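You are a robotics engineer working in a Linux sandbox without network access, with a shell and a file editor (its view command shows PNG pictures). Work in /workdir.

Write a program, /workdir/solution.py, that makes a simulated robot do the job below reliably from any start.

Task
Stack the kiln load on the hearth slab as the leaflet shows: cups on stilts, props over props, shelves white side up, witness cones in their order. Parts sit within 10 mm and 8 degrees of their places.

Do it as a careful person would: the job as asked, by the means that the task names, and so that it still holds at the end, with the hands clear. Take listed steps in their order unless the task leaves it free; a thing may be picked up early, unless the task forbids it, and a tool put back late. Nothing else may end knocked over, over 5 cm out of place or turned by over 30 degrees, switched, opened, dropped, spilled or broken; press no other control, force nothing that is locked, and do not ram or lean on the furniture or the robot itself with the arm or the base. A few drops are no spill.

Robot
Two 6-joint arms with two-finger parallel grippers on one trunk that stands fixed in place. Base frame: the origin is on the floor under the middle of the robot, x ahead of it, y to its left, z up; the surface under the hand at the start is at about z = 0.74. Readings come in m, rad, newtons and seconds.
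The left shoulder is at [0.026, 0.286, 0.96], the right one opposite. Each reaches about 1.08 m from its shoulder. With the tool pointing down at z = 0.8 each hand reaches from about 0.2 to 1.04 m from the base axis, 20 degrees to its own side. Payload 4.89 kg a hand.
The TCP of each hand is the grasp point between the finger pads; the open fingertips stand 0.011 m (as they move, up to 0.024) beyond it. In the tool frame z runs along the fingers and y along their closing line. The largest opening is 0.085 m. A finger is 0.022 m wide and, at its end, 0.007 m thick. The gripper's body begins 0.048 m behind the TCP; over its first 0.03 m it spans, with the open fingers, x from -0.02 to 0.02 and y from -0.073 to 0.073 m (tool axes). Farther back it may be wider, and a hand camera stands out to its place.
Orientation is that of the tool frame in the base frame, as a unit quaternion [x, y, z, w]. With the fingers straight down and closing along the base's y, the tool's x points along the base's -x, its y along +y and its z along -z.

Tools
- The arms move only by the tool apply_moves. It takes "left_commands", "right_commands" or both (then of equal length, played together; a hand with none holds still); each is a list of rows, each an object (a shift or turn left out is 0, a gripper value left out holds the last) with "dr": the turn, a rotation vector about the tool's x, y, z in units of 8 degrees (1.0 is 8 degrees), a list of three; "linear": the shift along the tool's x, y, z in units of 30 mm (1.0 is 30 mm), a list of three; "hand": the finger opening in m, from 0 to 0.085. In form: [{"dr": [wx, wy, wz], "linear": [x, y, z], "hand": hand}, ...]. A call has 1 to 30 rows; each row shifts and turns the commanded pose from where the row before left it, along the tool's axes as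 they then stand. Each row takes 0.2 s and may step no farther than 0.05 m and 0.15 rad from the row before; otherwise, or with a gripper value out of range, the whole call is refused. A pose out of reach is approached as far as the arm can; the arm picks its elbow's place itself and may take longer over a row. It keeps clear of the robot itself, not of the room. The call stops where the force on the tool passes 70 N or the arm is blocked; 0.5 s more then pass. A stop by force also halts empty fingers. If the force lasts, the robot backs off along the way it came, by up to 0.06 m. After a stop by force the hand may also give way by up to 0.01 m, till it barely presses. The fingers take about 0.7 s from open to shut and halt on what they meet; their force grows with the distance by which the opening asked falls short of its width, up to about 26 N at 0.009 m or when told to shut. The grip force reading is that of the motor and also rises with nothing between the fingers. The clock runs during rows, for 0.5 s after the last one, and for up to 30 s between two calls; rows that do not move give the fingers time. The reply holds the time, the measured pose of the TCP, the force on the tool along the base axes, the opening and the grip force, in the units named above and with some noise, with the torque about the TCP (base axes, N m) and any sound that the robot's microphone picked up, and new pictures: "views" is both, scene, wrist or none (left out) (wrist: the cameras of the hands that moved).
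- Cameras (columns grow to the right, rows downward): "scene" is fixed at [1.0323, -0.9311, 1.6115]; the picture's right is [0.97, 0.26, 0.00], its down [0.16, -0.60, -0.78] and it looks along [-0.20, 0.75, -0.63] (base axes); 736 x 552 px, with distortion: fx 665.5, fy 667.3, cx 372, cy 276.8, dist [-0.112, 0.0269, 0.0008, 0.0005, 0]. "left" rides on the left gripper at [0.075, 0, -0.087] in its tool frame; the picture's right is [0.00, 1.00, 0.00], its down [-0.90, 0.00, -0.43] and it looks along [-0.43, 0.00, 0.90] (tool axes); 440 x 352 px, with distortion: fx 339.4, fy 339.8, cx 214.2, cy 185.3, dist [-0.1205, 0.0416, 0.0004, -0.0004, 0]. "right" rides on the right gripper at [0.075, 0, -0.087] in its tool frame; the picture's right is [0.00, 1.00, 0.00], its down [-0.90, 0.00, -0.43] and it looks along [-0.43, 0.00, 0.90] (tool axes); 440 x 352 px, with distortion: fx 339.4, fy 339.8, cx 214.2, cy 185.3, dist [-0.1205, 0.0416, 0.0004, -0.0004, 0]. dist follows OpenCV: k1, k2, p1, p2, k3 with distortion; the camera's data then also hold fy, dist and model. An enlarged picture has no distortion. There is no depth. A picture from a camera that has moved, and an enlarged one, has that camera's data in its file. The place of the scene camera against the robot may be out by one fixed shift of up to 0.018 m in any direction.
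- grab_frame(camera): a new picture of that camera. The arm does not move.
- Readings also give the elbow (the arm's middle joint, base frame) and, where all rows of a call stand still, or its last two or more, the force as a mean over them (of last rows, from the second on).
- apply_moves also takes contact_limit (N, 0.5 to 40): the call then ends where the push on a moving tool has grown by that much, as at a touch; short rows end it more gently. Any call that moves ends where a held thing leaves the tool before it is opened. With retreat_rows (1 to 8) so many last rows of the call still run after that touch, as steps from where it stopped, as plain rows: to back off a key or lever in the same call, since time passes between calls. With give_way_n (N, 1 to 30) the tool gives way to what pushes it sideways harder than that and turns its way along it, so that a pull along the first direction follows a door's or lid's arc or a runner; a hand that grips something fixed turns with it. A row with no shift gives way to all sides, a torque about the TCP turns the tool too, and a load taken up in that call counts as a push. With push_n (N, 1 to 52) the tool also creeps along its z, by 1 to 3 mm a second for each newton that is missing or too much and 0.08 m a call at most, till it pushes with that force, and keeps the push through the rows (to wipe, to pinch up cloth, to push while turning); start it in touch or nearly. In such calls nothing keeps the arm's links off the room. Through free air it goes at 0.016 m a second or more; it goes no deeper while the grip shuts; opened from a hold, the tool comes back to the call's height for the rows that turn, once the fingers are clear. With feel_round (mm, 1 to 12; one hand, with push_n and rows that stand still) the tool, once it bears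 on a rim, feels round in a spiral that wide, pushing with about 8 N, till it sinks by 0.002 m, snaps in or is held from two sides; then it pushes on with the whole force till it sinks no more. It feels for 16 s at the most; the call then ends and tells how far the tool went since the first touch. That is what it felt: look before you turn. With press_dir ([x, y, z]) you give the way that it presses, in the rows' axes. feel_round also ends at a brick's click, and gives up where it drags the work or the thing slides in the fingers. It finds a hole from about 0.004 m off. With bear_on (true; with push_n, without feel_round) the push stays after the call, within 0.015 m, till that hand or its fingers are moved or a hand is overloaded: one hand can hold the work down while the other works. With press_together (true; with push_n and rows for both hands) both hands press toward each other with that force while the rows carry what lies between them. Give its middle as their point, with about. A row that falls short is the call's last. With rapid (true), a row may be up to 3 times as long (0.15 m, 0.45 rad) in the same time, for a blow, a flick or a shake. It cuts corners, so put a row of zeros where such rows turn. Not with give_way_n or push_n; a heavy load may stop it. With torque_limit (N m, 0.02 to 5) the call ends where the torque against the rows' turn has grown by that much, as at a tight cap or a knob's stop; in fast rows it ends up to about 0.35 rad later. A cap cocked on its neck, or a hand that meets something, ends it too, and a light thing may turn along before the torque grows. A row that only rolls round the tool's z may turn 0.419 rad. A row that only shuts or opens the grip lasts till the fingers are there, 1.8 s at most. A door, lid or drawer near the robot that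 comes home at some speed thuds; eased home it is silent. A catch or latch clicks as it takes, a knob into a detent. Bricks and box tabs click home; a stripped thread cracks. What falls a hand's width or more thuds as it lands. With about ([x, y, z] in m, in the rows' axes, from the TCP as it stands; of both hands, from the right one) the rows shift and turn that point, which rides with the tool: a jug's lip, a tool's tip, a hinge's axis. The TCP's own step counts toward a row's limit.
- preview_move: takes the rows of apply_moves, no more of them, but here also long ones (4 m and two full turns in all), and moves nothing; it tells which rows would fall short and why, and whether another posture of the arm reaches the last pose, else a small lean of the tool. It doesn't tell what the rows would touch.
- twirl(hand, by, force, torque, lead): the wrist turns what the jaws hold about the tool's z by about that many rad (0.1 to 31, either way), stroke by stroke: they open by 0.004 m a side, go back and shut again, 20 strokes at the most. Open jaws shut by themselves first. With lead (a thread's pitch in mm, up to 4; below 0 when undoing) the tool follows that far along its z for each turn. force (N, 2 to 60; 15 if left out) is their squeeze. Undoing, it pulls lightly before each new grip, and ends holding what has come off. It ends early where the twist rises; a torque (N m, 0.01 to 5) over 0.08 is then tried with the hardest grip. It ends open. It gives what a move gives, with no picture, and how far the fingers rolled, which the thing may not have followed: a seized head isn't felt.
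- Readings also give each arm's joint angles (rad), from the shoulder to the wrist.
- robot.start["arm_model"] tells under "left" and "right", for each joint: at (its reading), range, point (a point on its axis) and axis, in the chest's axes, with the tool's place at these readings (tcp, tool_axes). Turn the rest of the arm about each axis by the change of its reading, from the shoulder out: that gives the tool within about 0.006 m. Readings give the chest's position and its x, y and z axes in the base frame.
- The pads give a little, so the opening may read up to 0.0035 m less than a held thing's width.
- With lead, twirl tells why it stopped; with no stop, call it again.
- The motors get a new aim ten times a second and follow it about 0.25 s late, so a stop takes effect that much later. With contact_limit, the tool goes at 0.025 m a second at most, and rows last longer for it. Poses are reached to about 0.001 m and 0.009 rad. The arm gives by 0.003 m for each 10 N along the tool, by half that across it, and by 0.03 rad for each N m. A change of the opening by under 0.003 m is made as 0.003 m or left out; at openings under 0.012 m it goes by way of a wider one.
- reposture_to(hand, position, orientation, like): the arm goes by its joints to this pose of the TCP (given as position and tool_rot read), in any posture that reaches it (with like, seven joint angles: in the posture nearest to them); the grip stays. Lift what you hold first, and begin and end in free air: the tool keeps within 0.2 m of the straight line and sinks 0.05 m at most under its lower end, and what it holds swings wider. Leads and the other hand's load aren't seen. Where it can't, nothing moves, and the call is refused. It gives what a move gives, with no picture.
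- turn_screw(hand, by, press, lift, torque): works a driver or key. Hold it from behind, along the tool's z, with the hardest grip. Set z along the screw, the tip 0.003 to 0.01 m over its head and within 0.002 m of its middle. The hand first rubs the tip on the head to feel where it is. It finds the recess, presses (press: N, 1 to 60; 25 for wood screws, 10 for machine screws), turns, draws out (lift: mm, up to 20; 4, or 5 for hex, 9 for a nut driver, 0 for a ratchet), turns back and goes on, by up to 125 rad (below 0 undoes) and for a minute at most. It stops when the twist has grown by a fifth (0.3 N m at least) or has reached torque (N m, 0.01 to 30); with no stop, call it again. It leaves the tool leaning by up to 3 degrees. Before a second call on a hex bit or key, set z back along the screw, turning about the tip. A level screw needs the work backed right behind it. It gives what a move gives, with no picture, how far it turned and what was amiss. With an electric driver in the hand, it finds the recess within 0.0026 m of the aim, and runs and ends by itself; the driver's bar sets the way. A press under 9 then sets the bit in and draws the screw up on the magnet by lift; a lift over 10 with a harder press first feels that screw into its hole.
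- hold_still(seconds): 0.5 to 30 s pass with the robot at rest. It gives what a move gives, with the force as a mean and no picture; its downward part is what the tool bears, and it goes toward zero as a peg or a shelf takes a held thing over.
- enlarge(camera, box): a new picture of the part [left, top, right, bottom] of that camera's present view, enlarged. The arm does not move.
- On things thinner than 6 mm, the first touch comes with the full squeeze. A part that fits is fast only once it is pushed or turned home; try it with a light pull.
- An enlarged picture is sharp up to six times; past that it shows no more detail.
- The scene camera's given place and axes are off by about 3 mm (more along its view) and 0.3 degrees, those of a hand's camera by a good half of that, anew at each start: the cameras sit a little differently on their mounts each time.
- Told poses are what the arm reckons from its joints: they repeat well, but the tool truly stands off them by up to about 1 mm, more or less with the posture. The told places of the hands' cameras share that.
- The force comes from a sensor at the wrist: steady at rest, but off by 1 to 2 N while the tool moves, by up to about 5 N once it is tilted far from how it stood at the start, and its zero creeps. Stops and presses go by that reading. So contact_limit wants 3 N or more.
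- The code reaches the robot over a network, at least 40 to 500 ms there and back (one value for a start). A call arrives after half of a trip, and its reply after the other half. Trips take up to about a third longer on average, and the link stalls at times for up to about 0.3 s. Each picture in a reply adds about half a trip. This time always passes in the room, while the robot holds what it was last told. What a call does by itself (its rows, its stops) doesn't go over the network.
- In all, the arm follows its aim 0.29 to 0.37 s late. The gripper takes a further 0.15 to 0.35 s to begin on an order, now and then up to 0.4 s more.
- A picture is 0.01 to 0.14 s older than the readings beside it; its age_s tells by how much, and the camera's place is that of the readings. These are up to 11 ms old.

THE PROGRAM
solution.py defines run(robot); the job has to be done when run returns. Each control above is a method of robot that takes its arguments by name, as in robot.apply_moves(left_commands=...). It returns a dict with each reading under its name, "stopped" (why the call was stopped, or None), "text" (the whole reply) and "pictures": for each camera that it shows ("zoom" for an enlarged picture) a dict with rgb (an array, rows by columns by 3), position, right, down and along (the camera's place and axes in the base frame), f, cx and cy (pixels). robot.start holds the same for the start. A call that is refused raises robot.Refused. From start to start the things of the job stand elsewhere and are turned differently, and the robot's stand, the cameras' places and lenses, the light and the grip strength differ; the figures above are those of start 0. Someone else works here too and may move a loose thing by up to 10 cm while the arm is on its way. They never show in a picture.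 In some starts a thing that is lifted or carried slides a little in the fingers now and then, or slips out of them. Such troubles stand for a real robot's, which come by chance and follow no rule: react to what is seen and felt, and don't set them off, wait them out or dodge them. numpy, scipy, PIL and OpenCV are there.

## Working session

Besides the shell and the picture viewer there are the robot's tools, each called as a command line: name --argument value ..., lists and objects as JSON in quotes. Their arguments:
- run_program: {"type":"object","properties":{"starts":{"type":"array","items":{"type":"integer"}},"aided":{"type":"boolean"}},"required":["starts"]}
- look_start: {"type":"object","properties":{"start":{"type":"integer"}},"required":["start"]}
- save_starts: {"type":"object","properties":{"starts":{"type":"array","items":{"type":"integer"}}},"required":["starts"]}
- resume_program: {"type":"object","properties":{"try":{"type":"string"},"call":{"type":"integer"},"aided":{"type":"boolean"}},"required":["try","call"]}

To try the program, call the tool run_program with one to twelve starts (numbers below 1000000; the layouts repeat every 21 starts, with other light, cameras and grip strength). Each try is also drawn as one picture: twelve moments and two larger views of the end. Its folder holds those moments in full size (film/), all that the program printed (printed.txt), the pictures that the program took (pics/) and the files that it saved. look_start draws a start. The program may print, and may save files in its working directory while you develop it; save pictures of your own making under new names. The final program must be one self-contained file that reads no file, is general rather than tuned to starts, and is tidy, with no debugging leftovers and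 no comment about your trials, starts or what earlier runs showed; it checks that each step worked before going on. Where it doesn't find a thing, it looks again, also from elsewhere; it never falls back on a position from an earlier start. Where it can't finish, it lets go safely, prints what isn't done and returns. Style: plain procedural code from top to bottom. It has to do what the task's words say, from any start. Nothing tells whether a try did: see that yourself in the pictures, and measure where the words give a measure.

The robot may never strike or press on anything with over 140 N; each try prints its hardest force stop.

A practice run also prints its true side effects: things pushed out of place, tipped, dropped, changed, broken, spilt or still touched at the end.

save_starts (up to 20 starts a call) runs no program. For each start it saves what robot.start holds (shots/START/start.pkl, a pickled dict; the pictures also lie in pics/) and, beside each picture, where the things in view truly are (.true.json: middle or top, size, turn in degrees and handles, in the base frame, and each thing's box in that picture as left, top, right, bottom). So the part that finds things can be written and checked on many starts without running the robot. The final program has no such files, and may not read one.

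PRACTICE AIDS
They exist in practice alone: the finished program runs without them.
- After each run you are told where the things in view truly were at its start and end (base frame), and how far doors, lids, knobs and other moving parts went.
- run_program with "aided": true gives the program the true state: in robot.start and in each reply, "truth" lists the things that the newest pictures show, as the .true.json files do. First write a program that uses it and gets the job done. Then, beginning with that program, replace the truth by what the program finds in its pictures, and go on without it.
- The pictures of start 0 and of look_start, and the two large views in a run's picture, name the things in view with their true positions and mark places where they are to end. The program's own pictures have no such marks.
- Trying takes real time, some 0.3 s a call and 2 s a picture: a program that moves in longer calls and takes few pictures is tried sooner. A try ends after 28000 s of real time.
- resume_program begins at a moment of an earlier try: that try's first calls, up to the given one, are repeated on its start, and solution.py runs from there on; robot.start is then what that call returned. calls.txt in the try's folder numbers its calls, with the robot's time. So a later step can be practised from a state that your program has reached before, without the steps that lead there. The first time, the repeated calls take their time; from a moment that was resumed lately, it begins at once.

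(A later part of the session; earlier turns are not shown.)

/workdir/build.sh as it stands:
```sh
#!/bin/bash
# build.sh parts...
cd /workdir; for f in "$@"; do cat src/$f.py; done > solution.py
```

```bash
cd /workdir && ls && cat mk.sh res.sh && wc -l src/*.py && cat src/a_arm.py
```

```text
base0.py
build.sh
calib.py
dev.py
fake.py
kin.py
mk.sh
mont.py
pics
res.sh
runs
shots
solution.py
src
start0
tmp
vdev.py
#!/bin/bash
cd /workdir; ./build.sh a_arm b_sight c_world d_find e_plan f_look g_do "$@"; python3 -c "import solution"
#!/bin/bash
# res.sh run call : builds a solution that resumes with the state logged at that call
cd /workdir; ./mk.sh z_dev; python3 - "$@" <<'P'
import sys,pickle,zlib,base64,glob
d=glob.glob('/workdir/runs/%s*'%sys.argv[1])[0]; L=pickle.load(open(d+'/log.pkl','rb')); st=L[min(int(sys.argv[2])+1,len(L)-1)]['state']
st.setdefault('unknown',[]); st.setdefault('lens',{}); st.setdefault('table end',0.141); st.setdefault('last seen',st['places']['slab'][0])
s=open('solution.py').read().replace('RESUME = None','RESUME = %r'%base64.b64encode(zlib.compress(pickle.dumps(st,2))).decode())
open('solution.py','w').write(s); print(d,list(st['held']),len(st['places']))
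P
  317 src/a_arm.py
  371 src/b_sight.py
   63 src/c_world.py
  164 src/d_find.py
  264 src/e_plan.py
  178 src/f_look.py
  287 src/g_do.py
   66 src/z_base.py
   49 src/z_dev.py
   39 src/z_survey_test.py
   37 src/z_t.py
   40 src/z_t2.py
   27 src/z_t3.py
 1902 total
from itertools import islice, product

import cv2
import numpy as np
from scipy.spatial.transform import Rotation

UP = np.array([0.0, 0.0, 1.0])
TABLE = 0.74
HANDS = ('right', 'left')

# Everything that the program knows while it runs.
state = {}
chance = np.random.default_rng(0)


# ---------------------------------------------------------------- geometry

def unit(v):
    v = np.asarray(v, float)
    return v / np.linalg.norm(v, axis=-1, keepdims=True)


def about(axis, angle):
    """Rotation matrices about the x, y or z axis (0, 1, 2)."""
    angle = np.asarray(angle, float)
    i, j = (axis + 1) % 3, (axis + 2) % 3
    R = np.zeros(angle.shape + (3, 3))
    R[..., axis, axis] = 1
    R[..., i, i] = R[..., j, j] = np.cos(angle)
    R[..., j, i], R[..., i, j] = np.sin(angle), -np.sin(angle)
    return R


def turn_vector(R):
    return Rotation.from_matrix(R).as_rotvec()


def turn_matrix(v):
    return Rotation.from_rotvec(v).as_matrix()


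def heading(v):
    return np.arctan2(v[..., 1], v[..., 0])


def wrap(angle, period=2 * np.pi):
    return (angle + period / 2) % period - period / 2


def pointing(yaw, tilt=0.0):
    """The tool with a level closing line, tilted from straight down toward the heading yaw."""
    return about(2, yaw) @ about(1, np.pi - np.asarray(tilt))


def carried(p, R, points):
    """Points of a frame (or of each of many frames) in the base frame."""
    return np.asarray(p)[..., None, :] + points @ np.swapaxes(R, -1, -2)


# ---------------------------------------------------------------- the arms

SHOULDER = np.array([0.06, -0.42, 0.96])
UPPER_ARM, FOREARM, SIDE_STEP, WRIST, HAND_LENGTH = 0.425, 0.392, 0.134, 0.100, 0.242
JOINT_RANGE = np.array([[-2.9, 2.9], [-1.6, 1.9], [0.2, 2.7], [-1.08, 4.68], [-2.88, 2.88], [-2.98, 2.98]])
CAMERA_PLACE = np.array([0.075, 0.0, -0.087])
CAMERA_LEAN = np.radians(25.4)
WIDEST = 0.085
FRAME, BORDER = np.array([440, 352]), 20


def mirror(hand):
    return np.array([1.0, 1.0 if hand == 'right' else -1.0, 1.0])


def inverse(hand, p, R, flipped=False):
    """Joint angles for tool poses, and whether each is in reach. The left arm mirrors the right."""
    m = mirror(hand)
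    x, z = R[..., 0] * m, R[..., 2] * m
    w = p * m - HAND_LENGTH * z - SHOULDER
    pan = heading(w) - np.arcsin(np.clip(SIDE_STEP / np.hypot(w[..., 0], w[..., 1]), -1, 1))
    x, z, w = (np.einsum('...ji,...j->...i', about(2, pan), v) for v in (x, z, w))
    side = np.where(flipped, -1.0, 1.0)
    bend = side * np.arccos(np.clip(z[..., 1], -1, 1))
    pitch = np.arctan2(-side * z[..., 0], -side * z[..., 2])
    c, s = np.cos(pitch), np.sin(pitch)
    roll = np.arctan2(np.sin(bend) * x[..., 1] + np.cos(bend) * (s * x[..., 0] + c * x[..., 2]),
                      s * x[..., 2] - c * x[..., 0])
    out, up = w[..., 0] - WRIST * c, w[..., 2] + WRIST * s
    elbow = np.arccos(np.clip((out ** 2 + up ** 2 - UPPER_ARM ** 2 - FOREARM ** 2)
                              / (2 * UPPER_ARM * FOREARM), -1, 1))
    lift = np.arctan2(out, up) - np.arctan2(FOREARM * np.sin(elbow), UPPER_ARM + FOREARM * np.cos(elbow))
    wrist = wrap(lift + elbow - pitch - 1.8) + 1.8
    q = np.stack([pan, lift, elbow, wrist, bend, roll], -1)
    in_range = ((q >= JOINT_RANGE[:, 0]) & (q <= JOINT_RANGE[:, 1])).all(-1)
    return q, in_range & (np.abs(bend) > 0.2)


def forward(hand, q):
    """Tool position and axes for joint angles, and balls (centres, radii) that cover the arm."""
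    q = np.asarray(q, float)
    pan = about(2, q[..., 0])
    upper = pan @ about(1, q[..., 1])
    fore = upper @ about(1, q[..., 2])
    wrist = fore @ about(1, -q[..., 3])
    R = wrist @ about(0, -q[..., 4]) @ about(1, q[..., 5]) @ np.array([[-1, 0, 0], [0, 0, 1], [0, 1, 0.0]])
    side = pan[..., 1]
    elbow = SHOULDER + UPPER_ARM * upper[..., 2]
    first = elbow + FOREARM * fore[..., 2]
    second = first + SIDE_STEP * side
    third = second + WRIST * wrist[..., 0]
    balls = [(elbow + d * side, 0.068) for d in (0.035, 0.09, 0.15)]
    balls += [(elbow + 0.138 * side - d * upper[..., 2], 0.06) for d in (0.1, 0.2)]
    balls += [(elbow + 0.007 * side + 0.03 * k * fore[..., 2], radius)
              for k, radius in enumerate([0.044, 0.05, 0.056, 0.061, 0.061] + [0.042] * 9, -1)]
    balls += [(elbow - 0.017 * side + d * fore[..., 2], 0.05) for d in (0.305, 0.335)]
    balls += [(first + d * side, 0.052) for d in (-0.025, 0.02, 0.07)]
    balls += [(second + d * wrist[..., 0], 0.05) for d in (-0.025, 0.015, 0.055)]
    m = mirror(hand)
    return ((third + HAND_LENGTH * R[..., 2]) * m, R * m[:, None] * m,
            np.stack([b[0] for b in balls], -2) * m, np.array([b[1] for b in balls]))


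def fingertip(width):
    """How far the fingertips stand beyond the TCP at this opening."""
    return np.sqrt(0.0575 ** 2 - (width / 2 - 0.0055) ** 2) - 0.033


def gripper_balls(width):
    """Balls (x, y, z, radius; tool frame) that cover the hand. The first 42 are the fingers' ends."""
    tip, half = fingertip(width), width / 2
    balls = []
    for s in (-1, 1):
        balls += [(x, s * (half + 0.0035), tip - d, 0.0035)
                  for x in (-0.0078, 0, 0.0078) for d in (0.0032, 0.011, 0.019, 0.027, 0.034)]
        balls += [(x, s * (half + 0.008), tip - d, 0.006) for x in (-0.004, 0.004) for d in (0.012, 0.022, 0.033)]
    for s in (-1, 1):
        inner, root = np.array([half + 0.008, tip - 0.045]), np.array([0.013, -0.0775])
        outer, crank = np.array([half + 0.024, tip - 0.051]), np.array([0.055 + 0.19 * half, -0.064 - 0.5 * half])
        for share in (0, 0.3, 0.6):
            y, z = inner + share * (root - inner)
            balls += [(x, s * y, z, 0.009) for x in (-0.011, 0.011)]
        for share in (0, 0.25, 0.5, 0.75, 1):
            y, z = outer + share * (crank - outer)
            balls += [(x, s * y, z, 0.008) for x in (-0.006, 0.006)]
        balls += [(0, s * 0.01, -0.068, 0.022), (0, s * 0.027, -0.088, 0.023)]
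        balls += [(-0.044, s * 0.01, z, 0.018) for z in (-0.093, -0.115)]
    balls += [(0, 0, z, 0.044) for z in (-0.12, -0.145, -0.175)]
    balls += [(0, 0, z, 0.049) for z in (-0.205, -0.24, -0.272)]
    balls += [(0.08, 0, -0.102, 0.027), (0.05, 0, -0.118, 0.014)]
    return np.array(balls)


# ---------------------------------------------------------------- keeping clear

def solid(centre, R, half, round_=False, margin=0.025):
    """A box, or a cylinder about its z, that the robot passes no nearer than the margin."""
    return {'centre': np.asarray(centre, float), 'R': R, 'half': np.asarray(half, float),
            'round': round_, 'margin': margin}


def distance(body, points):
    local = np.abs((points - body['centre']) @ body['R'])
    if body['round']:
        d = np.stack([np.hypot(local[..., 0], local[..., 1]), local[..., 2]], -1) - body['half'][1:]
    else:
        d = local - body['half']
    return np.sqrt((np.maximum(d, 0) ** 2).sum(-1)) + np.minimum(d.max(-1), 0)


def gaps(points, radii, bodies, enough=0.04):
    """For each set of balls, the smallest distance to each of the bodies (at most enough)."""
    least = np.full(points.shape[:-2] + (len(bodies),), enough)
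    sets = points.reshape(-1, *points.shape[-2:])
    low, high = sets.min(0), sets.max(0)
    middle, spread = (low + high) / 2, np.linalg.norm(high - low, axis=-1) / 2 + radii
    for k, body in enumerate(bodies):
        near = distance(body, middle) - spread < enough
        if near.any():
            least[..., k] = np.minimum(enough, (distance(body, points[..., near, :]) - radii[near]).min(-1))
    return least


def arm_balls(hand, q, tool):
    p, R, centres, radii = forward(hand, q)
    return np.concatenate([carried(p, R, tool[:, :3]), centres], -2), np.concatenate([tool[:, 3], radii])


def arm_gap(hand, q, tool, bodies):
    return gaps(*arm_balls(hand, q, tool), bodies).min(-1)


def other(hand):
    return HANDS[hand == HANDS[0]]


def other_arm(hand, q=None):
    """Coarse bodies for the arm that does not move."""
    ends = np.array([[0, y, z, 0.055] for y in (-0.035, 0.035) for z in (-0.02, -0.08)]
                    + [[0.05, 0, -0.1, 0.06]] + [[0, 0, z, 0.055] for z in (-0.15, -0.21, -0.27)])
    centres, radii = arm_balls(other(hand), joints(other(hand)) if q is None else q, ends)
    return [solid(c, np.eye(3), [r + 0.005] * 3, True) for c, r in zip(centres, radii)]


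def between(a, b, step=0.012):
    """Joint angles on the way from a to b, about a step of the hand apart."""
    travel = np.abs(b - a) @ [0.9, 0.9, 0.6, 0.3, 0.25, 0.12]
    return np.linspace(a, b, int(travel / step) + 2)


def shifted(hand, q, shift):
    p, R = forward(hand, q)[:2]
    return inverse(hand, p + shift, R, q[4] < 0)


def find_way(hand, start, goal, tool, bodies):
    """Joint angles to pass through: straight if that is free, else over the top or round.

    The way comes no nearer to a body than its margin, or than one of the way's ends already is.
    """
    ends = gaps(*arm_balls(hand, np.array([start, goal]), tool), bodies)
    if ends[1].min() <= 0:
        return None
    allowed = np.minimum([body['margin'] for body in bodies], ends.min(0) - 0.002)

    def free(a, b):
        return bool((gaps(*arm_balls(hand, between(a, b), tool), bodies) >= allowed).all())

    def detours(q):
        home = unit((SHOULDER * mirror(hand) - forward(hand, q)[0]) * [1, 1, 0])
        inward = mirror(hand) * [0, 1, 0]
        found = [(0.0, [])]
        for up, back, aside in ((0.03, 0, 0), (0.06, 0, 0), (0.1, 0, 0), (0.15, 0, 0), (0.22, 0, 0), (0.3, 0, 0),
                                (0.04, 0.05, 0), (0.1, 0.08, 0), (0, 0.1, 0), (0.03, 0.18, 0), (0.17, 0.15, 0),
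                                (0.25, 0.25, 0), (0, 0, 0.06), (0.05, 0, 0.06), (0.12, 0, 0.08), (0.1, 0.1, 0.1)):
            via, ok = shifted(hand, q, up * UP + back * home + aside * inward)
            if ok and np.abs(via - q).max() < 1.5 and free(q, via):
                found.append((up + back + aside, [via]))
        return found

    if free(start, goal):
        return [start, goal]
    outs, backs = detours(start), detours(goal)
    options = sorted(((a + b, [start] + out, back + [goal]) for a, out in outs for b, back in backs),
                     key=lambda option: option[0])
    for _, out, back in options[1:]:
        if free(out[-1], back[0]):
            return out + back
    for _ in range(300):
        _, out, back = options[chance.integers(len(options))]
        via = (out[-1] + back[0]) / 2 + chance.normal(0, 1, 6) * [0.2, 0.3, 0.3, 0.5, 0.3, 0.5]
        via = np.clip(via, JOINT_RANGE[:, 0], JOINT_RANGE[:, 1])
        if via[4] * goal[4] > 0.1 and free(out[-1], via) and free(via, back[0]):
            return out + [via] + back
    return None


# ---------------------------------------------------------------- moving

def noted(reply):
    state['reply'] = reply
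    return reply


def reading(hand, name):
    return np.array(state['reply'][hand + '_' + name])


def pose(hand):
    return reading(hand, 'position'), Rotation.from_quat(reading(hand, 'tool_rot')).as_matrix()


def joints(hand):
    return np.delete(reading(hand, 'joint angles'), 2)


def opening(hand):
    return float(np.clip(reading(hand, 'opening'), 0, WIDEST))


def rows_between(p, R, p1, R1, step=0.048, turn=0.145):
    w = turn_vector(R.T @ R1)
    n = int(max(np.linalg.norm(p1 - p) / step, np.linalg.norm(w) / turn)) + 1
    return [{'linear': list((R @ turn_matrix(w * i / n)).T @ (p1 - p) / n / 0.03),
             'dr': list(w / n / np.radians(8))} for i in range(n)]


def send(hand, rows, views=None, **options):
    """Plays the rows, in as many calls as it takes. A call that is stopped is the last."""
    for i in range(0, len(rows), 30):
        if views and i + 30 >= len(rows):
            options['views'] = views
        reply = noted(state['robot'].apply_moves(**{hand + '_commands': rows[i:i + 30]}, **options))
        if reply['stopped']:
            break
    return reply


def straight(hand, p, R=None, step=0.02, **options):
    now = pose(hand)
    return send(hand, rows_between(*now, p, now[1] if R is None else R, step), **options)


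def follow(hand, way, pace=1.0, width=None, **options):
    """Moves through the joint angles of a way, easing into each corner."""
    rows, (p, R) = [], pose(hand)
    for a, b in zip(way[:-1], way[1:]):
        points, axes = forward(hand, np.linspace(a, b, 21))[:2]
        length = 20 * np.linalg.norm(np.diff(points, axis=0), axis=1).max()
        turn = 20 * np.linalg.norm(turn_vector(np.swapaxes(axes[:-1], 1, 2) @ axes[1:]), axis=1).max()
        n = int(max(length / 0.044, turn / 0.135, np.abs(b - a).max() / 0.2) / pace) + 1
        shares = np.r_[0.35, np.arange(1, n), n - 0.35, n] / n if n > 1 else np.array([0.5, 1.0])
        for p1, R1 in zip(*forward(hand, a + shares[:, None] * (b - a))[:2]):
            rows += rows_between(p, R, p1, R1)
            p, R = p1, R1
    if width is not None:
        rows[0]['hand'] = width
    return send(hand, rows, **options)
```

```bash
cd /workdir && cat src/b_sight.py src/c_world.py
```

```text
# ---------------------------------------------------------------- shapes

def ring(radius, z, n=36, at=(0.0, 0.0)):
    """A regular polygon, anticlockwise from above, with a corner toward +y."""
    angle = np.pi / 2 + 2 * np.pi * np.arange(n) / n
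    return np.stack([at[0] + radius * np.cos(angle), at[1] + radius * np.sin(angle), np.full(n, z)], -1)


def oblong(x, y, z):
    return np.array([[x, y, z], [-x, y, z], [-x, -y, z], [x, -y, z]])


def shape(levels, marks=(), folds=0):
    """A convex body on z = 0, the outlines on its faces, and how many turns of it look alike (0: all)."""
    corners = np.concatenate(levels)
    return {'corners': corners, 'marks': list(marks), 'folds': folds,
            'rough': np.concatenate([level[::max(1, len(level) // 12)] for level in (levels[0], levels[-1])]),
            'height': corners[:, 2].max(), 'radius': np.hypot(corners[:, 0], corners[:, 1]).max()}


def block_shape(x, y, height, marks=(), folds=1):
    low, high = oblong(x, y, 0), oblong(x, y, height)
    faces = [high, low[::-1]] + [np.array([low[i - 1], low[i], high[i], high[i - 1]]) for i in range(4)]
    return shape([low, high], faces + list(marks), folds)


def prop_shape(height):
    return shape([ring(0.0122, 0), ring(0.013, 0.001), ring(0.013, height - 0.001), ring(0.0122, height)],
                 [ring(0.0126, height), ring(0.006, height), ring(0.0126, 0)[::-1], ring(0.006, 0)[::-1]])


PROP_SPOTS = [(0.0, 0.0605), (-0.06, -0.06), (0.06, -0.06)]
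STILT_SPOTS = [(-0.0435, 0.0075), (0.0435, 0.0075)]
SOCKETS = [(-0.027, 0.0), (0.0, 0.0), (0.027, 0.0)]
CONE_FOOT, CONE_TOP, SOCKET, SOCKET_DEPTH = 0.00924, 0.0048, 0.0103, 0.0095
PINS = ring(0.0136, 0.011, 3)
SHAPES = {
    'slab': block_shape(0.09, 0.09, 0.03, [ring(0.0146, 0.03, at=spot) for spot in PROP_SPOTS]),
    'stilt': shape([ring(0.017, 0), ring(0.017, 0.009)], [ring(0.017, 0.009)], 3),
    'cup': shape([ring(0.0205, 0), ring(0.0223, 0.005), ring(0.0237, 0.012), ring(0.0247, 0.025),
                  ring(0.0247, 0.0405), ring(0.0237, 0.042)], [ring(0.0214, 0.041)]),
    'tall prop': prop_shape(0.065),
    'short prop': prop_shape(0.05),
    'shelf': block_shape(0.08, 0.08, 0.009, folds=4),
    'holder': block_shape(0.043, 0.0135, 0.0125, [ring(SOCKET, 0.0125, 3, spot) for spot in SOCKETS]),
    'cone': shape([ring(CONE_FOOT, 0, 3), ring(CONE_FOOT, 0.0095, 3), ring(CONE_TOP, 0.0398, 3)],
                  [ring(CONE_TOP, 0.0398, 3)], 3),
    'dish': shape([ring(0.0226, 0), ring(0.0268, 0.006), ring(0.0285, 0.013), ring(0.0292, 0.0198),
                   ring(0.0282, 0.0213)], [ring(0.0258, 0.0203)]),
    'rack': block_shape(0.056, 0.0625, 0.044, folds=2),
    'leaflet': block_shape(0.21, 0.15, 0.002),
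}
RACK_SLOTS = [np.array([x, 0.0, 0.086]) for x in (-0.024, 0.024)]
SHAPES['rack']['pieces'] = [(block_shape(0.0045, 0.08, 0.001), 'sand', slot + 0.079 * UP) for slot in RACK_SLOTS]

# Hue (degrees), saturation and brightness, each from and to, once the table is made a plain grey of 1.
COLOURS = {
    'terracotta': (8, 29, 0.25, 9, 0, 9), 'tan': (29, 44, 0.3, 9, 0, 9), 'yellow': (42, 68, 0.3, 9, 0, 9),
    'green': (80, 170, 0.14, 9, 0, 9), 'blue': (195, 232, 0.25, 9, 0, 9), 'purple': (240, 295, 0.17, 9, 0, 9),
    'pink': (315, 367, 0.17, 9, 0, 9), 'cream': (22, 58, 0.11, 0.44, 1.1, 9), 'sand': (22, 58, 0.2, 0.6, 1.15, 9),
    'white': (0, 360, -9, 0.16, 1.2, 9), 'paper': (0, 360, -9, 0.25, 1.2, 9), 'black': (0, 360, -9, 9, -9, 0.5),
    'grey': (0, 360, -9, 0.22, 0.45, 1.45),
}


# ---------------------------------------------------------------- pictures

def project(picture, points):
    local = (points - picture['eye']) @ picture['axes']
    return picture['f'] * local[..., :2] / np.maximum(local[..., 2:], 0.005) + picture['centre']


def on_level(picture, pixels, z):
    """Where the rays through these pixels meet the height z."""
    flat = (np.asarray(pixels, float) - picture['centre']) / picture['f']
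    rays = np.concatenate([flat, np.ones_like(flat[..., :1])], -1) @ picture['axes'].T
    return picture['eye'] + rays * ((z - picture['eye'][2]) / np.minimum(rays[..., 2], -1e-3))[..., None]


def sampled(image, pixels):
    flat = np.clip(pixels, -9999, 9999).astype(np.float32).reshape(-1, pixels.shape[-2], 2)
    values = cv2.remap(image, flat[..., 0], flat[..., 1], cv2.INTER_LINEAR, borderMode=cv2.BORDER_CONSTANT)
    return values.reshape(pixels.shape[:-1] + image.shape[2:])


def paint(mask, picture, points, value, grow=0):
    """Fills the outline of a convex body."""
    hull = cv2.convexHull(np.round(np.clip(project(picture, points), -9999, 9999) * 8).astype(np.int32))
    cv2.fillConvexPoly(mask, hull, value, shift=3)
    if grow >= 1:
        cv2.polylines(mask, [hull], True, value, min(200, 2 * int(grow)), shift=3)


def paint_balls(mask, picture, centres, radii, value):
    depths = (centres - picture['eye']) @ picture['axes'][:, 2]
    for pixel, radius, depth in zip(project(picture, centres), radii, depths):
        if depth > radius + 0.005 and np.abs(pixel).max() < 9999:
            cv2.circle(mask, (int(pixel[0]), int(pixel[1])), int(picture['f'] * radius / depth) + 1, value, -1)


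def finger_ends(width):
    """The corners of the two fingers' ends (tool frame)."""
    tip = fingertip(width)
    side = [(0.0, tip), (0.0075, tip), (0.0135, tip - 0.008), (0.0135, tip - 0.04), (0.0, tip - 0.04)]
    return [np.array([[x, s * (width / 2 + y), z] for x in (-0.011, 0.011) for y, z in side]) for s in (-1, 1)]


def hide_robot(picture):
    for hand in HANDS:
        p, R = pose(hand)
        balls = gripper_balls(opening(hand))[42:]
        if hand == picture['camera']:
            balls = balls[balls[:, 2] > -0.066]
        else:
            paint_balls(picture['free'], picture, *forward(hand, joints(hand))[2:], 0)
        paint_balls(picture['free'], picture, carried(p, R, balls[:, :3]), balls[:, 3] + 0.002, 0)
        for corners in finger_ends(opening(hand)):
            points = carried(p, R, corners)
            depth = ((points - picture['eye']) @ picture['axes'][:, 2]).min()
            if depth > 0.02:
                paint(picture['free'], picture, points, 0, 0.002 * picture['f'] / depth)


def table_colour(picture):
    """The colour of the bare table in a picture, or None where too little of it shows."""
    pixels = np.stack(np.mgrid[:picture['free'].shape[1]:4, :picture['free'].shape[0]:4], -1)
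    points = on_level(picture, pixels, TABLE)
    rgb = sampled(picture['rgb'], pixels)
    bare = (sampled(picture['free'], pixels) > 0) & on_table(points) & (rgb.min(-1) > 0.6 * rgb.max(-1))
    rgb = rgb[bare & ~hidden(picture['eye'], points + 0.001 * UP, thing_bodies())]
    if len(rgb) < 300:
        return None
    grey = rgb.mean(1)
    return np.median(rgb[np.abs(grey / np.percentile(grey, 40) - 1) < 0.15], axis=0)


def remount(picture):
    """Corrects the told place of a picture's camera by what is known of its mount."""
    tool, mount = picture['tool'][1], state['mount'][picture['camera']]
    picture['eye'] = picture['told'][0] + tool @ mount[:3]
    picture['axes'] = turn_matrix(tool @ mount[3:]) @ picture['told'][1]


def prepared(raw, camera):
    """A picture without distortion, with the mask of what the robot itself leaves free."""
    rgb = raw['rgb'].astype(np.float32)
    inside = np.ones(rgb.shape[:2], np.uint8)
    centre = np.array([raw['cx'], raw['cy']], float)
    whole = raw.get('dist') is not None and np.any(raw['dist'])
    if whole:
        lens = np.array([[raw['f'], 0, raw['cx']], [0, raw.get('fy', raw['f']), raw['cy']], [0, 0, 1]])
        centre += BORDER
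        plain = np.array([[raw['f'], 0, centre[0]], [0, raw['f'], centre[1]], [0, 0, 1]])
        size = (rgb.shape[1] + 2 * BORDER, rgb.shape[0] + 2 * BORDER)
        maps = cv2.initUndistortRectifyMap(lens, np.array(raw['dist']), None, plain, size, cv2.CV_32FC1)
        rgb = np.clip(cv2.remap(rgb, *maps, cv2.INTER_CUBIC, borderMode=cv2.BORDER_REPLICATE), 0, 255)
        inside = cv2.remap(inside, *maps, cv2.INTER_NEAREST)
    picture = {'camera': camera, 'rgb': rgb, 'f': float(raw['f']), 'centre': centre, 'tool': pose(camera),
               'told': (np.array(raw['position']), np.array([raw['right'], raw['down'], raw['along']]).T),
               'inside': inside, 'free': inside.copy(), 'maps': {}}
    remount(picture)
    hide_robot(picture)
    grey = table_colour(picture) if whole else None
    if grey is not None:
        state['grey'][camera] = grey
    if whole:
        state['lens'][camera] = {key: picture[key] for key in ('eye', 'axes', 'f', 'centre', 'tool')}
    picture['hsv'] = cv2.cvtColor(cv2.GaussianBlur(rgb, (0, 0), 0.6) / np.float32(state['grey'][camera]),
                                  cv2.COLOR_RGB2HSV)
    log = np.log(rgb + 25)
    light = log.mean(-1, keepdims=True)
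    picture['tones'] = cv2.GaussianBlur(np.concatenate([light, 1.5 * (log - light)], -1), (0, 0), 0.7)
    return picture


def colour_map(picture, colour):
    """How well each pixel has the colour, from 0 to 1."""
    if colour == 'print' and colour not in picture['maps']:
        def closed(image, size):
            return cv2.morphologyEx(image, cv2.MORPH_CLOSE, np.ones((size, size), np.uint8))
        paper = colour_map(picture, 'paper')
        light = picture['tones'][..., 0]
        ink = np.clip((closed(light, 7) - light) / 0.06 - 0.5, 0, 1) * closed(paper, 15)
        ink = closed(np.clip(8 * cv2.blur(ink, (9, 9)) - 0.6, 0, 1), 41)
        ink = np.maximum(ink, cv2.dilate(ink, np.ones((13, 13), np.uint8)) * paper)
        picture['maps'][colour] = cv2.blur(ink, (9, 9))
    if colour not in picture['maps']:
        def band(x, low, high, soft):
            return np.clip(np.minimum(x - low, high - x) / soft + 0.5, 0, 1)
        first, last, dull, rich, dark, bright = COLOURS[colour]
        hue, saturation, value = np.moveaxis(picture['hsv'], -1, 0)
        found = band(saturation, dull, rich, 0.08) * band(value, dark, bright, 0.2)
        if last - first < 360:
            found *= band(wrap(hue - (first + last) / 2, 360), (first - last) / 2, (last - first) / 2, 4)
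        picture['maps'][colour] = found.astype(np.float32)
    return picture['maps'][colour]


def hidden(eye, points, bodies):
    """Which points have one of the bodies, taken as a box, between them and the eye."""
    covered = np.zeros(points.shape[:-1], bool)
    for body in bodies:
        start, rays = (eye - body['centre']) @ body['R'], (points - eye) @ body['R'] + 1e-9
        half = body['half'] * ([0.9, 0.9, 1] if body['round'] else 1)
        a, b = (-half - start) / rays, (half - start) / rays
        enter, leave = np.minimum(a, b).max(-1), np.maximum(a, b).min(-1)
        covered |= (enter < leave) & (enter < 0.99) & (leave > 0)
    return covered


# ---------------------------------------------------------------- finding shapes by their colour

COMPASS = ring(1, 0, 16)[:, :2]


def likeness(form, colour, p, R, picture, bodies, blur):
    """For poses of a shape: how much more of the colour lies within its outline than round it, and how much shows."""
    corners = carried(p, R, form['rough'])
    pixels = project(picture, corners)
    middle = pixels.mean(-2, keepdims=True)
    rim = np.take_along_axis(pixels, (pixels @ COMPASS.T).argmax(-2)[..., None], -2)
    sides, n = np.roll(rim, -1, -2) - rim, 3 if form['radius'] < 0.1 else 7
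    spokes = np.concatenate([rim + share * sides for share in (np.arange(n) + 0.5) / n], -2) - middle
    lengths = np.tile(np.linalg.norm(sides, axis=-1), n) + 1e-3
    normals = np.concatenate([sides] * n, -2)[..., ::-1] * [1, -1] / lengths[..., None]
    inner = middle + spokes * (1 - blur) - 0.7 * normals
    outer = middle + spokes * (1 + blur) + 2 * normals
    weights = lengths / lengths.sum(-1, keepdims=True) * sampled(picture['free'], inner)
    image = colour_map(picture, colour)
    around = np.where(sampled(picture['free'], outer) > 0, sampled(image, outer), 0.25)
    found = 0.65 * sampled(image, inner) + 0.35 * sampled(image, middle + spokes * 0.5) - 0.8 * around
    shown = weights.sum(-1)
    probes = (corners[..., ::max(1, corners.shape[-2] // 8), :] * 2 + corners.mean(-2, keepdims=True)) / 3
    return (found * weights).sum(-1) / (shown + 1e-6), shown * (1 - hidden(picture['eye'], probes, bodies).mean(-1))


def support(form, colour, p, R, pictures, bodies, blur=0.1):
    """The likeness over all the pictures that show the poses well, with that of any pieces that go with the shape."""
    total, weight = 0.0, 0.3
    for picture in pictures:
        found, shown = likeness(form, colour, p, R, picture, bodies, blur)
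        total, weight = total + found * shown ** 3, weight + shown ** 3
    pieces = [support(piece, tint, p + R @ at, R, pictures, bodies, 6 * blur - 0.1)
              for piece, tint, at in form.get('pieces', ())]
    return np.mean([total / weight] + pieces, axis=0)


def search(form, colour, pictures, bodies, most=6, level=TABLE, lean=np.eye(3), turns=(-np.pi, np.pi)):
    """The likeliest places, turns and supports of a shape that rests at that level, leaning like that."""
    corners = form['rough'] @ lean.T
    middle, size = corners.mean(0), np.ptp(corners, axis=0)[:2].max() / 2
    rest = level - corners[:, 2].min()

    def poses(x):
        turn = about(2, x[:, 2])
        return np.c_[x[:, :2], np.full(len(x), rest)] - turn @ (middle * [1, 1, 0]), turn @ lean

    spots = np.concatenate([on_level(picture, np.argwhere(colour_map(picture, colour) * picture['free'] > 0.6)[:, ::-1],
                                     rest + middle[2])[:, :2] for picture in pictures])
    spots = np.unique(np.round(spots[on_table(spots)] / 0.005), axis=0) * 0.005
    if len(spots) == 0:
        return []
    count = min(6000, 6 * len(spots))
    x = np.c_[chance.permutation(spots)[np.arange(count) % len(spots)], chance.uniform(*turns, count)]
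    for reach in (0.3, 0.25, 0.2, 0.15, 0.1, 0.07, 0.05, 0.03, 0.02, 0.0):
        scores = support(form, colour, *poses(x), pictures, bodies, min(0.2, 0.03 + reach))
        best = []
        while len(best) < most + 40 * reach and scores.max() > -9:
            k = scores.argmax()
            best.append((x[k], scores[k]))
            scores[np.linalg.norm(x[:, :2] - x[k, :2], axis=1) < 0.5 * size + 0.007] = -9
        x = np.repeat([found for found, _ in best], 48, axis=0)
        x += (chance.normal(0, reach, x.shape) * [size, size, np.ptp(turns) / 3] * chance.uniform(0, 1.3, x.shape)
              * (np.arange(len(x)) % 48 > 0)[:, None])
    return [(p, R, score) for p, R, (_, score) in zip(*poses(x[::48]), best) if score > 0.1]


# ---------------------------------------------------------------- fitting shapes to edges

def edge_points(form, p, R, picture):
    """Points (the body's frame) on the edges that show, their normals in the picture, and which are outline."""
    corners = form['corners']
    pixels = project(picture, carried(p, R, corners))
    loops = [corners[cv2.convexHull(pixels.astype(np.float32), returnPoints=False)[:, 0]]]
    eye = (picture['eye'] - p) @ R
    loops += [loop for loop in form['marks']
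              if unit(eye - loop[0]) @ unit(np.cross(loop[1] - loop[0], loop[2] - loop[1])) > 0.2]
    spacing = max(2.5, min(np.ptp(pixels, axis=0).max(), 440) / 40)
    points, normals, outer = [], [], []
    for k, loop in enumerate(loops):
        loop = np.concatenate([loop, loop[:1]])
        path = project(picture, carried(p, R, loop))
        steps = np.diff(path, axis=0)
        lengths = np.maximum(np.linalg.norm(steps, axis=1), 1e-6)
        run = np.r_[0, np.cumsum(lengths)]
        n = int(np.clip(run[-1] / spacing, 6, 600))
        along = (np.arange(n) + 0.5) * run[-1] / n
        i = np.searchsorted(run, along) - 1
        depths = np.maximum((carried(p, R, loop) - picture['eye']) @ picture['axes'][:, 2], 0.005)
        share = (along - run[i]) / lengths[i]
        share = share * depths[i] / (share * depths[i] + (1 - share) * depths[i + 1])
        points.append(loop[i] + share[:, None] * (loop[i + 1] - loop[i]))
        turning = np.sign(np.sum(path[:-1, 0] * path[1:, 1] - path[1:, 0] * path[:-1, 1]))
        normals.append(turning * steps[i, ::-1] * [1, -1] / lengths[i, None])
        outer.append(np.full(n, k == 0))
    return np.concatenate(points), np.concatenate(normals), np.concatenate(outer)


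def edge_offsets(picture, pixels, normals, spread, outer, colour):
    """How far along each normal the nearest clear edge lies, how clear it is (0 to 1), and which points show."""
    reach = int(2.5 * spread) + 2
    offsets = np.arange(-reach, reach + 1.0)
    lines = pixels[:, None] + offsets[:, None] * normals[:, None]
    tangents = normals[:, None, ::-1] * [1, -1]
    tones = sum(sampled(picture['tones'], lines + k * tangents) for k in (-1, 0, 1)) / 3
    free = sampled(picture['free'], lines)
    slope = np.linalg.norm(tones[:, 2:] - tones[:, :-2], axis=-1) / 2
    peak = (slope[:, 1:-1] >= slope[:, :-2]) & (slope[:, 1:-1] >= slope[:, 2:]) & (free[:, :-4] * free[:, 4:] > 0)
    clear = slope[:, 1:-1] ** 2 / (slope[:, 1:-1] ** 2 + 0.04 ** 2) * peak
    liked = clear * np.exp(-0.5 * (offsets[2:-2] / spread) ** 2)
    if colour in COLOURS:
        has = sampled(colour_map(picture, colour), lines)
        liked *= np.where(outer[:, None], 0.15 + np.clip(has[:, :-4] - has[:, 4:], 0, 1), 1)
    i, j = np.arange(len(pixels)), liked.argmax(1)
    before, here, after = slope[i, j], slope[i, j + 1], slope[i, j + 2]
    found = offsets[j + 2] + np.clip(0.5 * (after - before) / (2 * here - before - after + 1e-9), -0.5, 0.5)
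    return found, clear[i, j], free[:, reach - 2:reach + 3].min(1) > 0


def edge_errors(form, colour, p, R, picture, bodies, play):
    """For a shape that is off by about the play: points on its edges, how a shift of each changes its error
    in the picture, these errors, their weights, how well each point lies on an edge, and which points show."""
    points, normals, outer = edge_points(form, p, R, picture)
    points = carried(p, R, points)
    pixels = project(picture, points)
    depth = np.maximum((points - picture['eye']) @ picture['axes'][:, 2], 0.005)
    spread = np.clip(play * picture['f'] / np.median(depth), 1.2, 40)
    found, clear, shown = edge_offsets(picture, pixels, normals, spread, outer, colour)
    shown &= ~hidden(picture['eye'], points, bodies)
    lean = -np.sum(normals * (pixels - picture['centre']), axis=1)
    push = np.c_[picture['f'] * normals, lean] @ picture['axes'].T / depth[:, None]
    weight = clear * shown / (1 + (found / spread) ** 2) ** 2 / spread ** 2 * min(1, 60 / (shown.sum() + 1))
    near = max(1.5, 0.0003 * picture['f'] / np.median(depth))
    return points, push, found, weight, clear * shown * np.exp(-0.5 * (found / near) ** 2), shown


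NARROWING = np.array([1, 1, 0.7, 0.5, 0.35, 0.25, 0.15, 0.1, 0.05, 0.05])


def fit(form, colour, p, R, pictures, slack, bodies=(), play=0.003, frame=np.eye(3)):
    """Moves a shape, which is off by about the play, onto its edges in the pictures.

    slack: how far it may shift along, and turn about, the axes of the frame. Also gives the share of
    its visible edges that were found, and the largest share of its edges that a picture shows.
    """
    p0, R0 = p, R
    stiffness = 1 / np.maximum(slack, 1e-6) ** 2
    for blur in play * NARROWING:
        H = np.diag(stiffness)
        g = -stiffness * np.r_[(p - p0) @ frame, turn_vector(R @ R0.T) @ frame]
        good, seen, visible = 0.0, 0, 0.0
        for picture in pictures:
            points, push, found, weight, hits, shown = edge_errors(form, colour, p, R, picture, bodies, blur)
            J = np.c_[push @ frame, np.cross(points - p, push) @ frame]
            H, g = H + J.T @ (J * weight[:, None]), g + J.T @ (found * weight)
            good, seen, visible = good + hits.sum(), seen + shown.sum(), max(visible, shown.mean())
        step = np.linalg.solve(H, g)
        p, R = p + frame @ step[:3], turn_matrix(frame @ step[3:]) @ R
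    return p, R, good / max(seen, 1), visible


# ---------------------------------------------------------------- the room and the things in it

BENCH = about(2, -np.pi / 4)
LEAFLET_LEAN = about(0, np.radians(62))
ON_EDGE = about(1, np.pi / 2)
# The shape and the colour of each thing.
KINDS = {
    'leaflet': ('leaflet', 'print'), 'slab': ('slab', 'cream'), 'rack': ('rack', 'tan'),
    'first shelf': ('shelf', None), 'second shelf': ('shelf', None),
    'first stilt': ('stilt', 'white'), 'second stilt': ('stilt', 'white'),
    'blue cup': ('cup', 'blue'), 'green cup': ('cup', 'green'),
    'holder': ('holder', 'terracotta'), 'dish': ('dish', 'terracotta'),
    'first tall prop': ('tall prop', 'tan'), 'second tall prop': ('tall prop', 'tan'),
    'third tall prop': ('tall prop', 'tan'),
    'first short prop': ('short prop', 'black'), 'second short prop': ('short prop', 'black'),
    'third short prop': ('short prop', 'black'),
    'yellow cone': ('cone', 'yellow'), 'pink cone': ('cone', 'pink'), 'purple cone': ('cone', 'purple'),
}


def kind(name):
    return KINDS[name][0]


def form_of(name):
    return SHAPES[kind(name)]


def on_table(points):
    """Which points lie over the part of the table that this job takes up."""
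    local = points[..., :2] @ BENCH[:2, :2]
    return (np.abs(local - [0.6, 0.53]) < [0.48, 0.41]).all(-1)


def room():
    """The table, the wall, the shelving beside the left arm, and the robot's own trunk."""
    return [solid(BENCH @ [0.9, 0.53, TABLE - 0.1], BENCH, [0.78, 0.41, 0.1], margin=0.02),
            solid(BENCH @ [0.5, 1.06, 1.2], BENCH, [1.5, 0.1, 1.2]),
            solid(BENCH @ [state['table end'] - 0.653, 0.801, 1.0], BENCH, [0.5, 0.2, 1.0], margin=0.012),
            solid([-0.09, 0, 1.1], np.eye(3), [0.035, 0.035, 0.45], True),
            solid([-0.05, 0, 1.65], np.eye(3), [0.12, 0.13, 0.15]),
            solid([0.0, 0, 0.7], np.eye(3), [0.17, 0.53, 0.1])]


def body_of(name, p, R):
    form = form_of(name)
    half = np.abs(form['corners']).max(0) * [1, 1, 0.5]
    if form['folds'] in (0, 3):
        half[:2] = form['radius']
    if kind(name) == 'stilt':
        half[2] += 0.002
    return dict(solid(p + R[:, 2] * half[2], R, half, form['folds'] in (0, 3), 0.02), name=name)


def thing_bodies(but=(), places=None):
    places = state['places'] if places is None else places
    return [body_of(name, *place) for name, place in places.items() if name not in but]


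def obstacles(hand):
    return room() + other_arm(hand) + state['clutter'] + state['unknown'] + thing_bodies()
```

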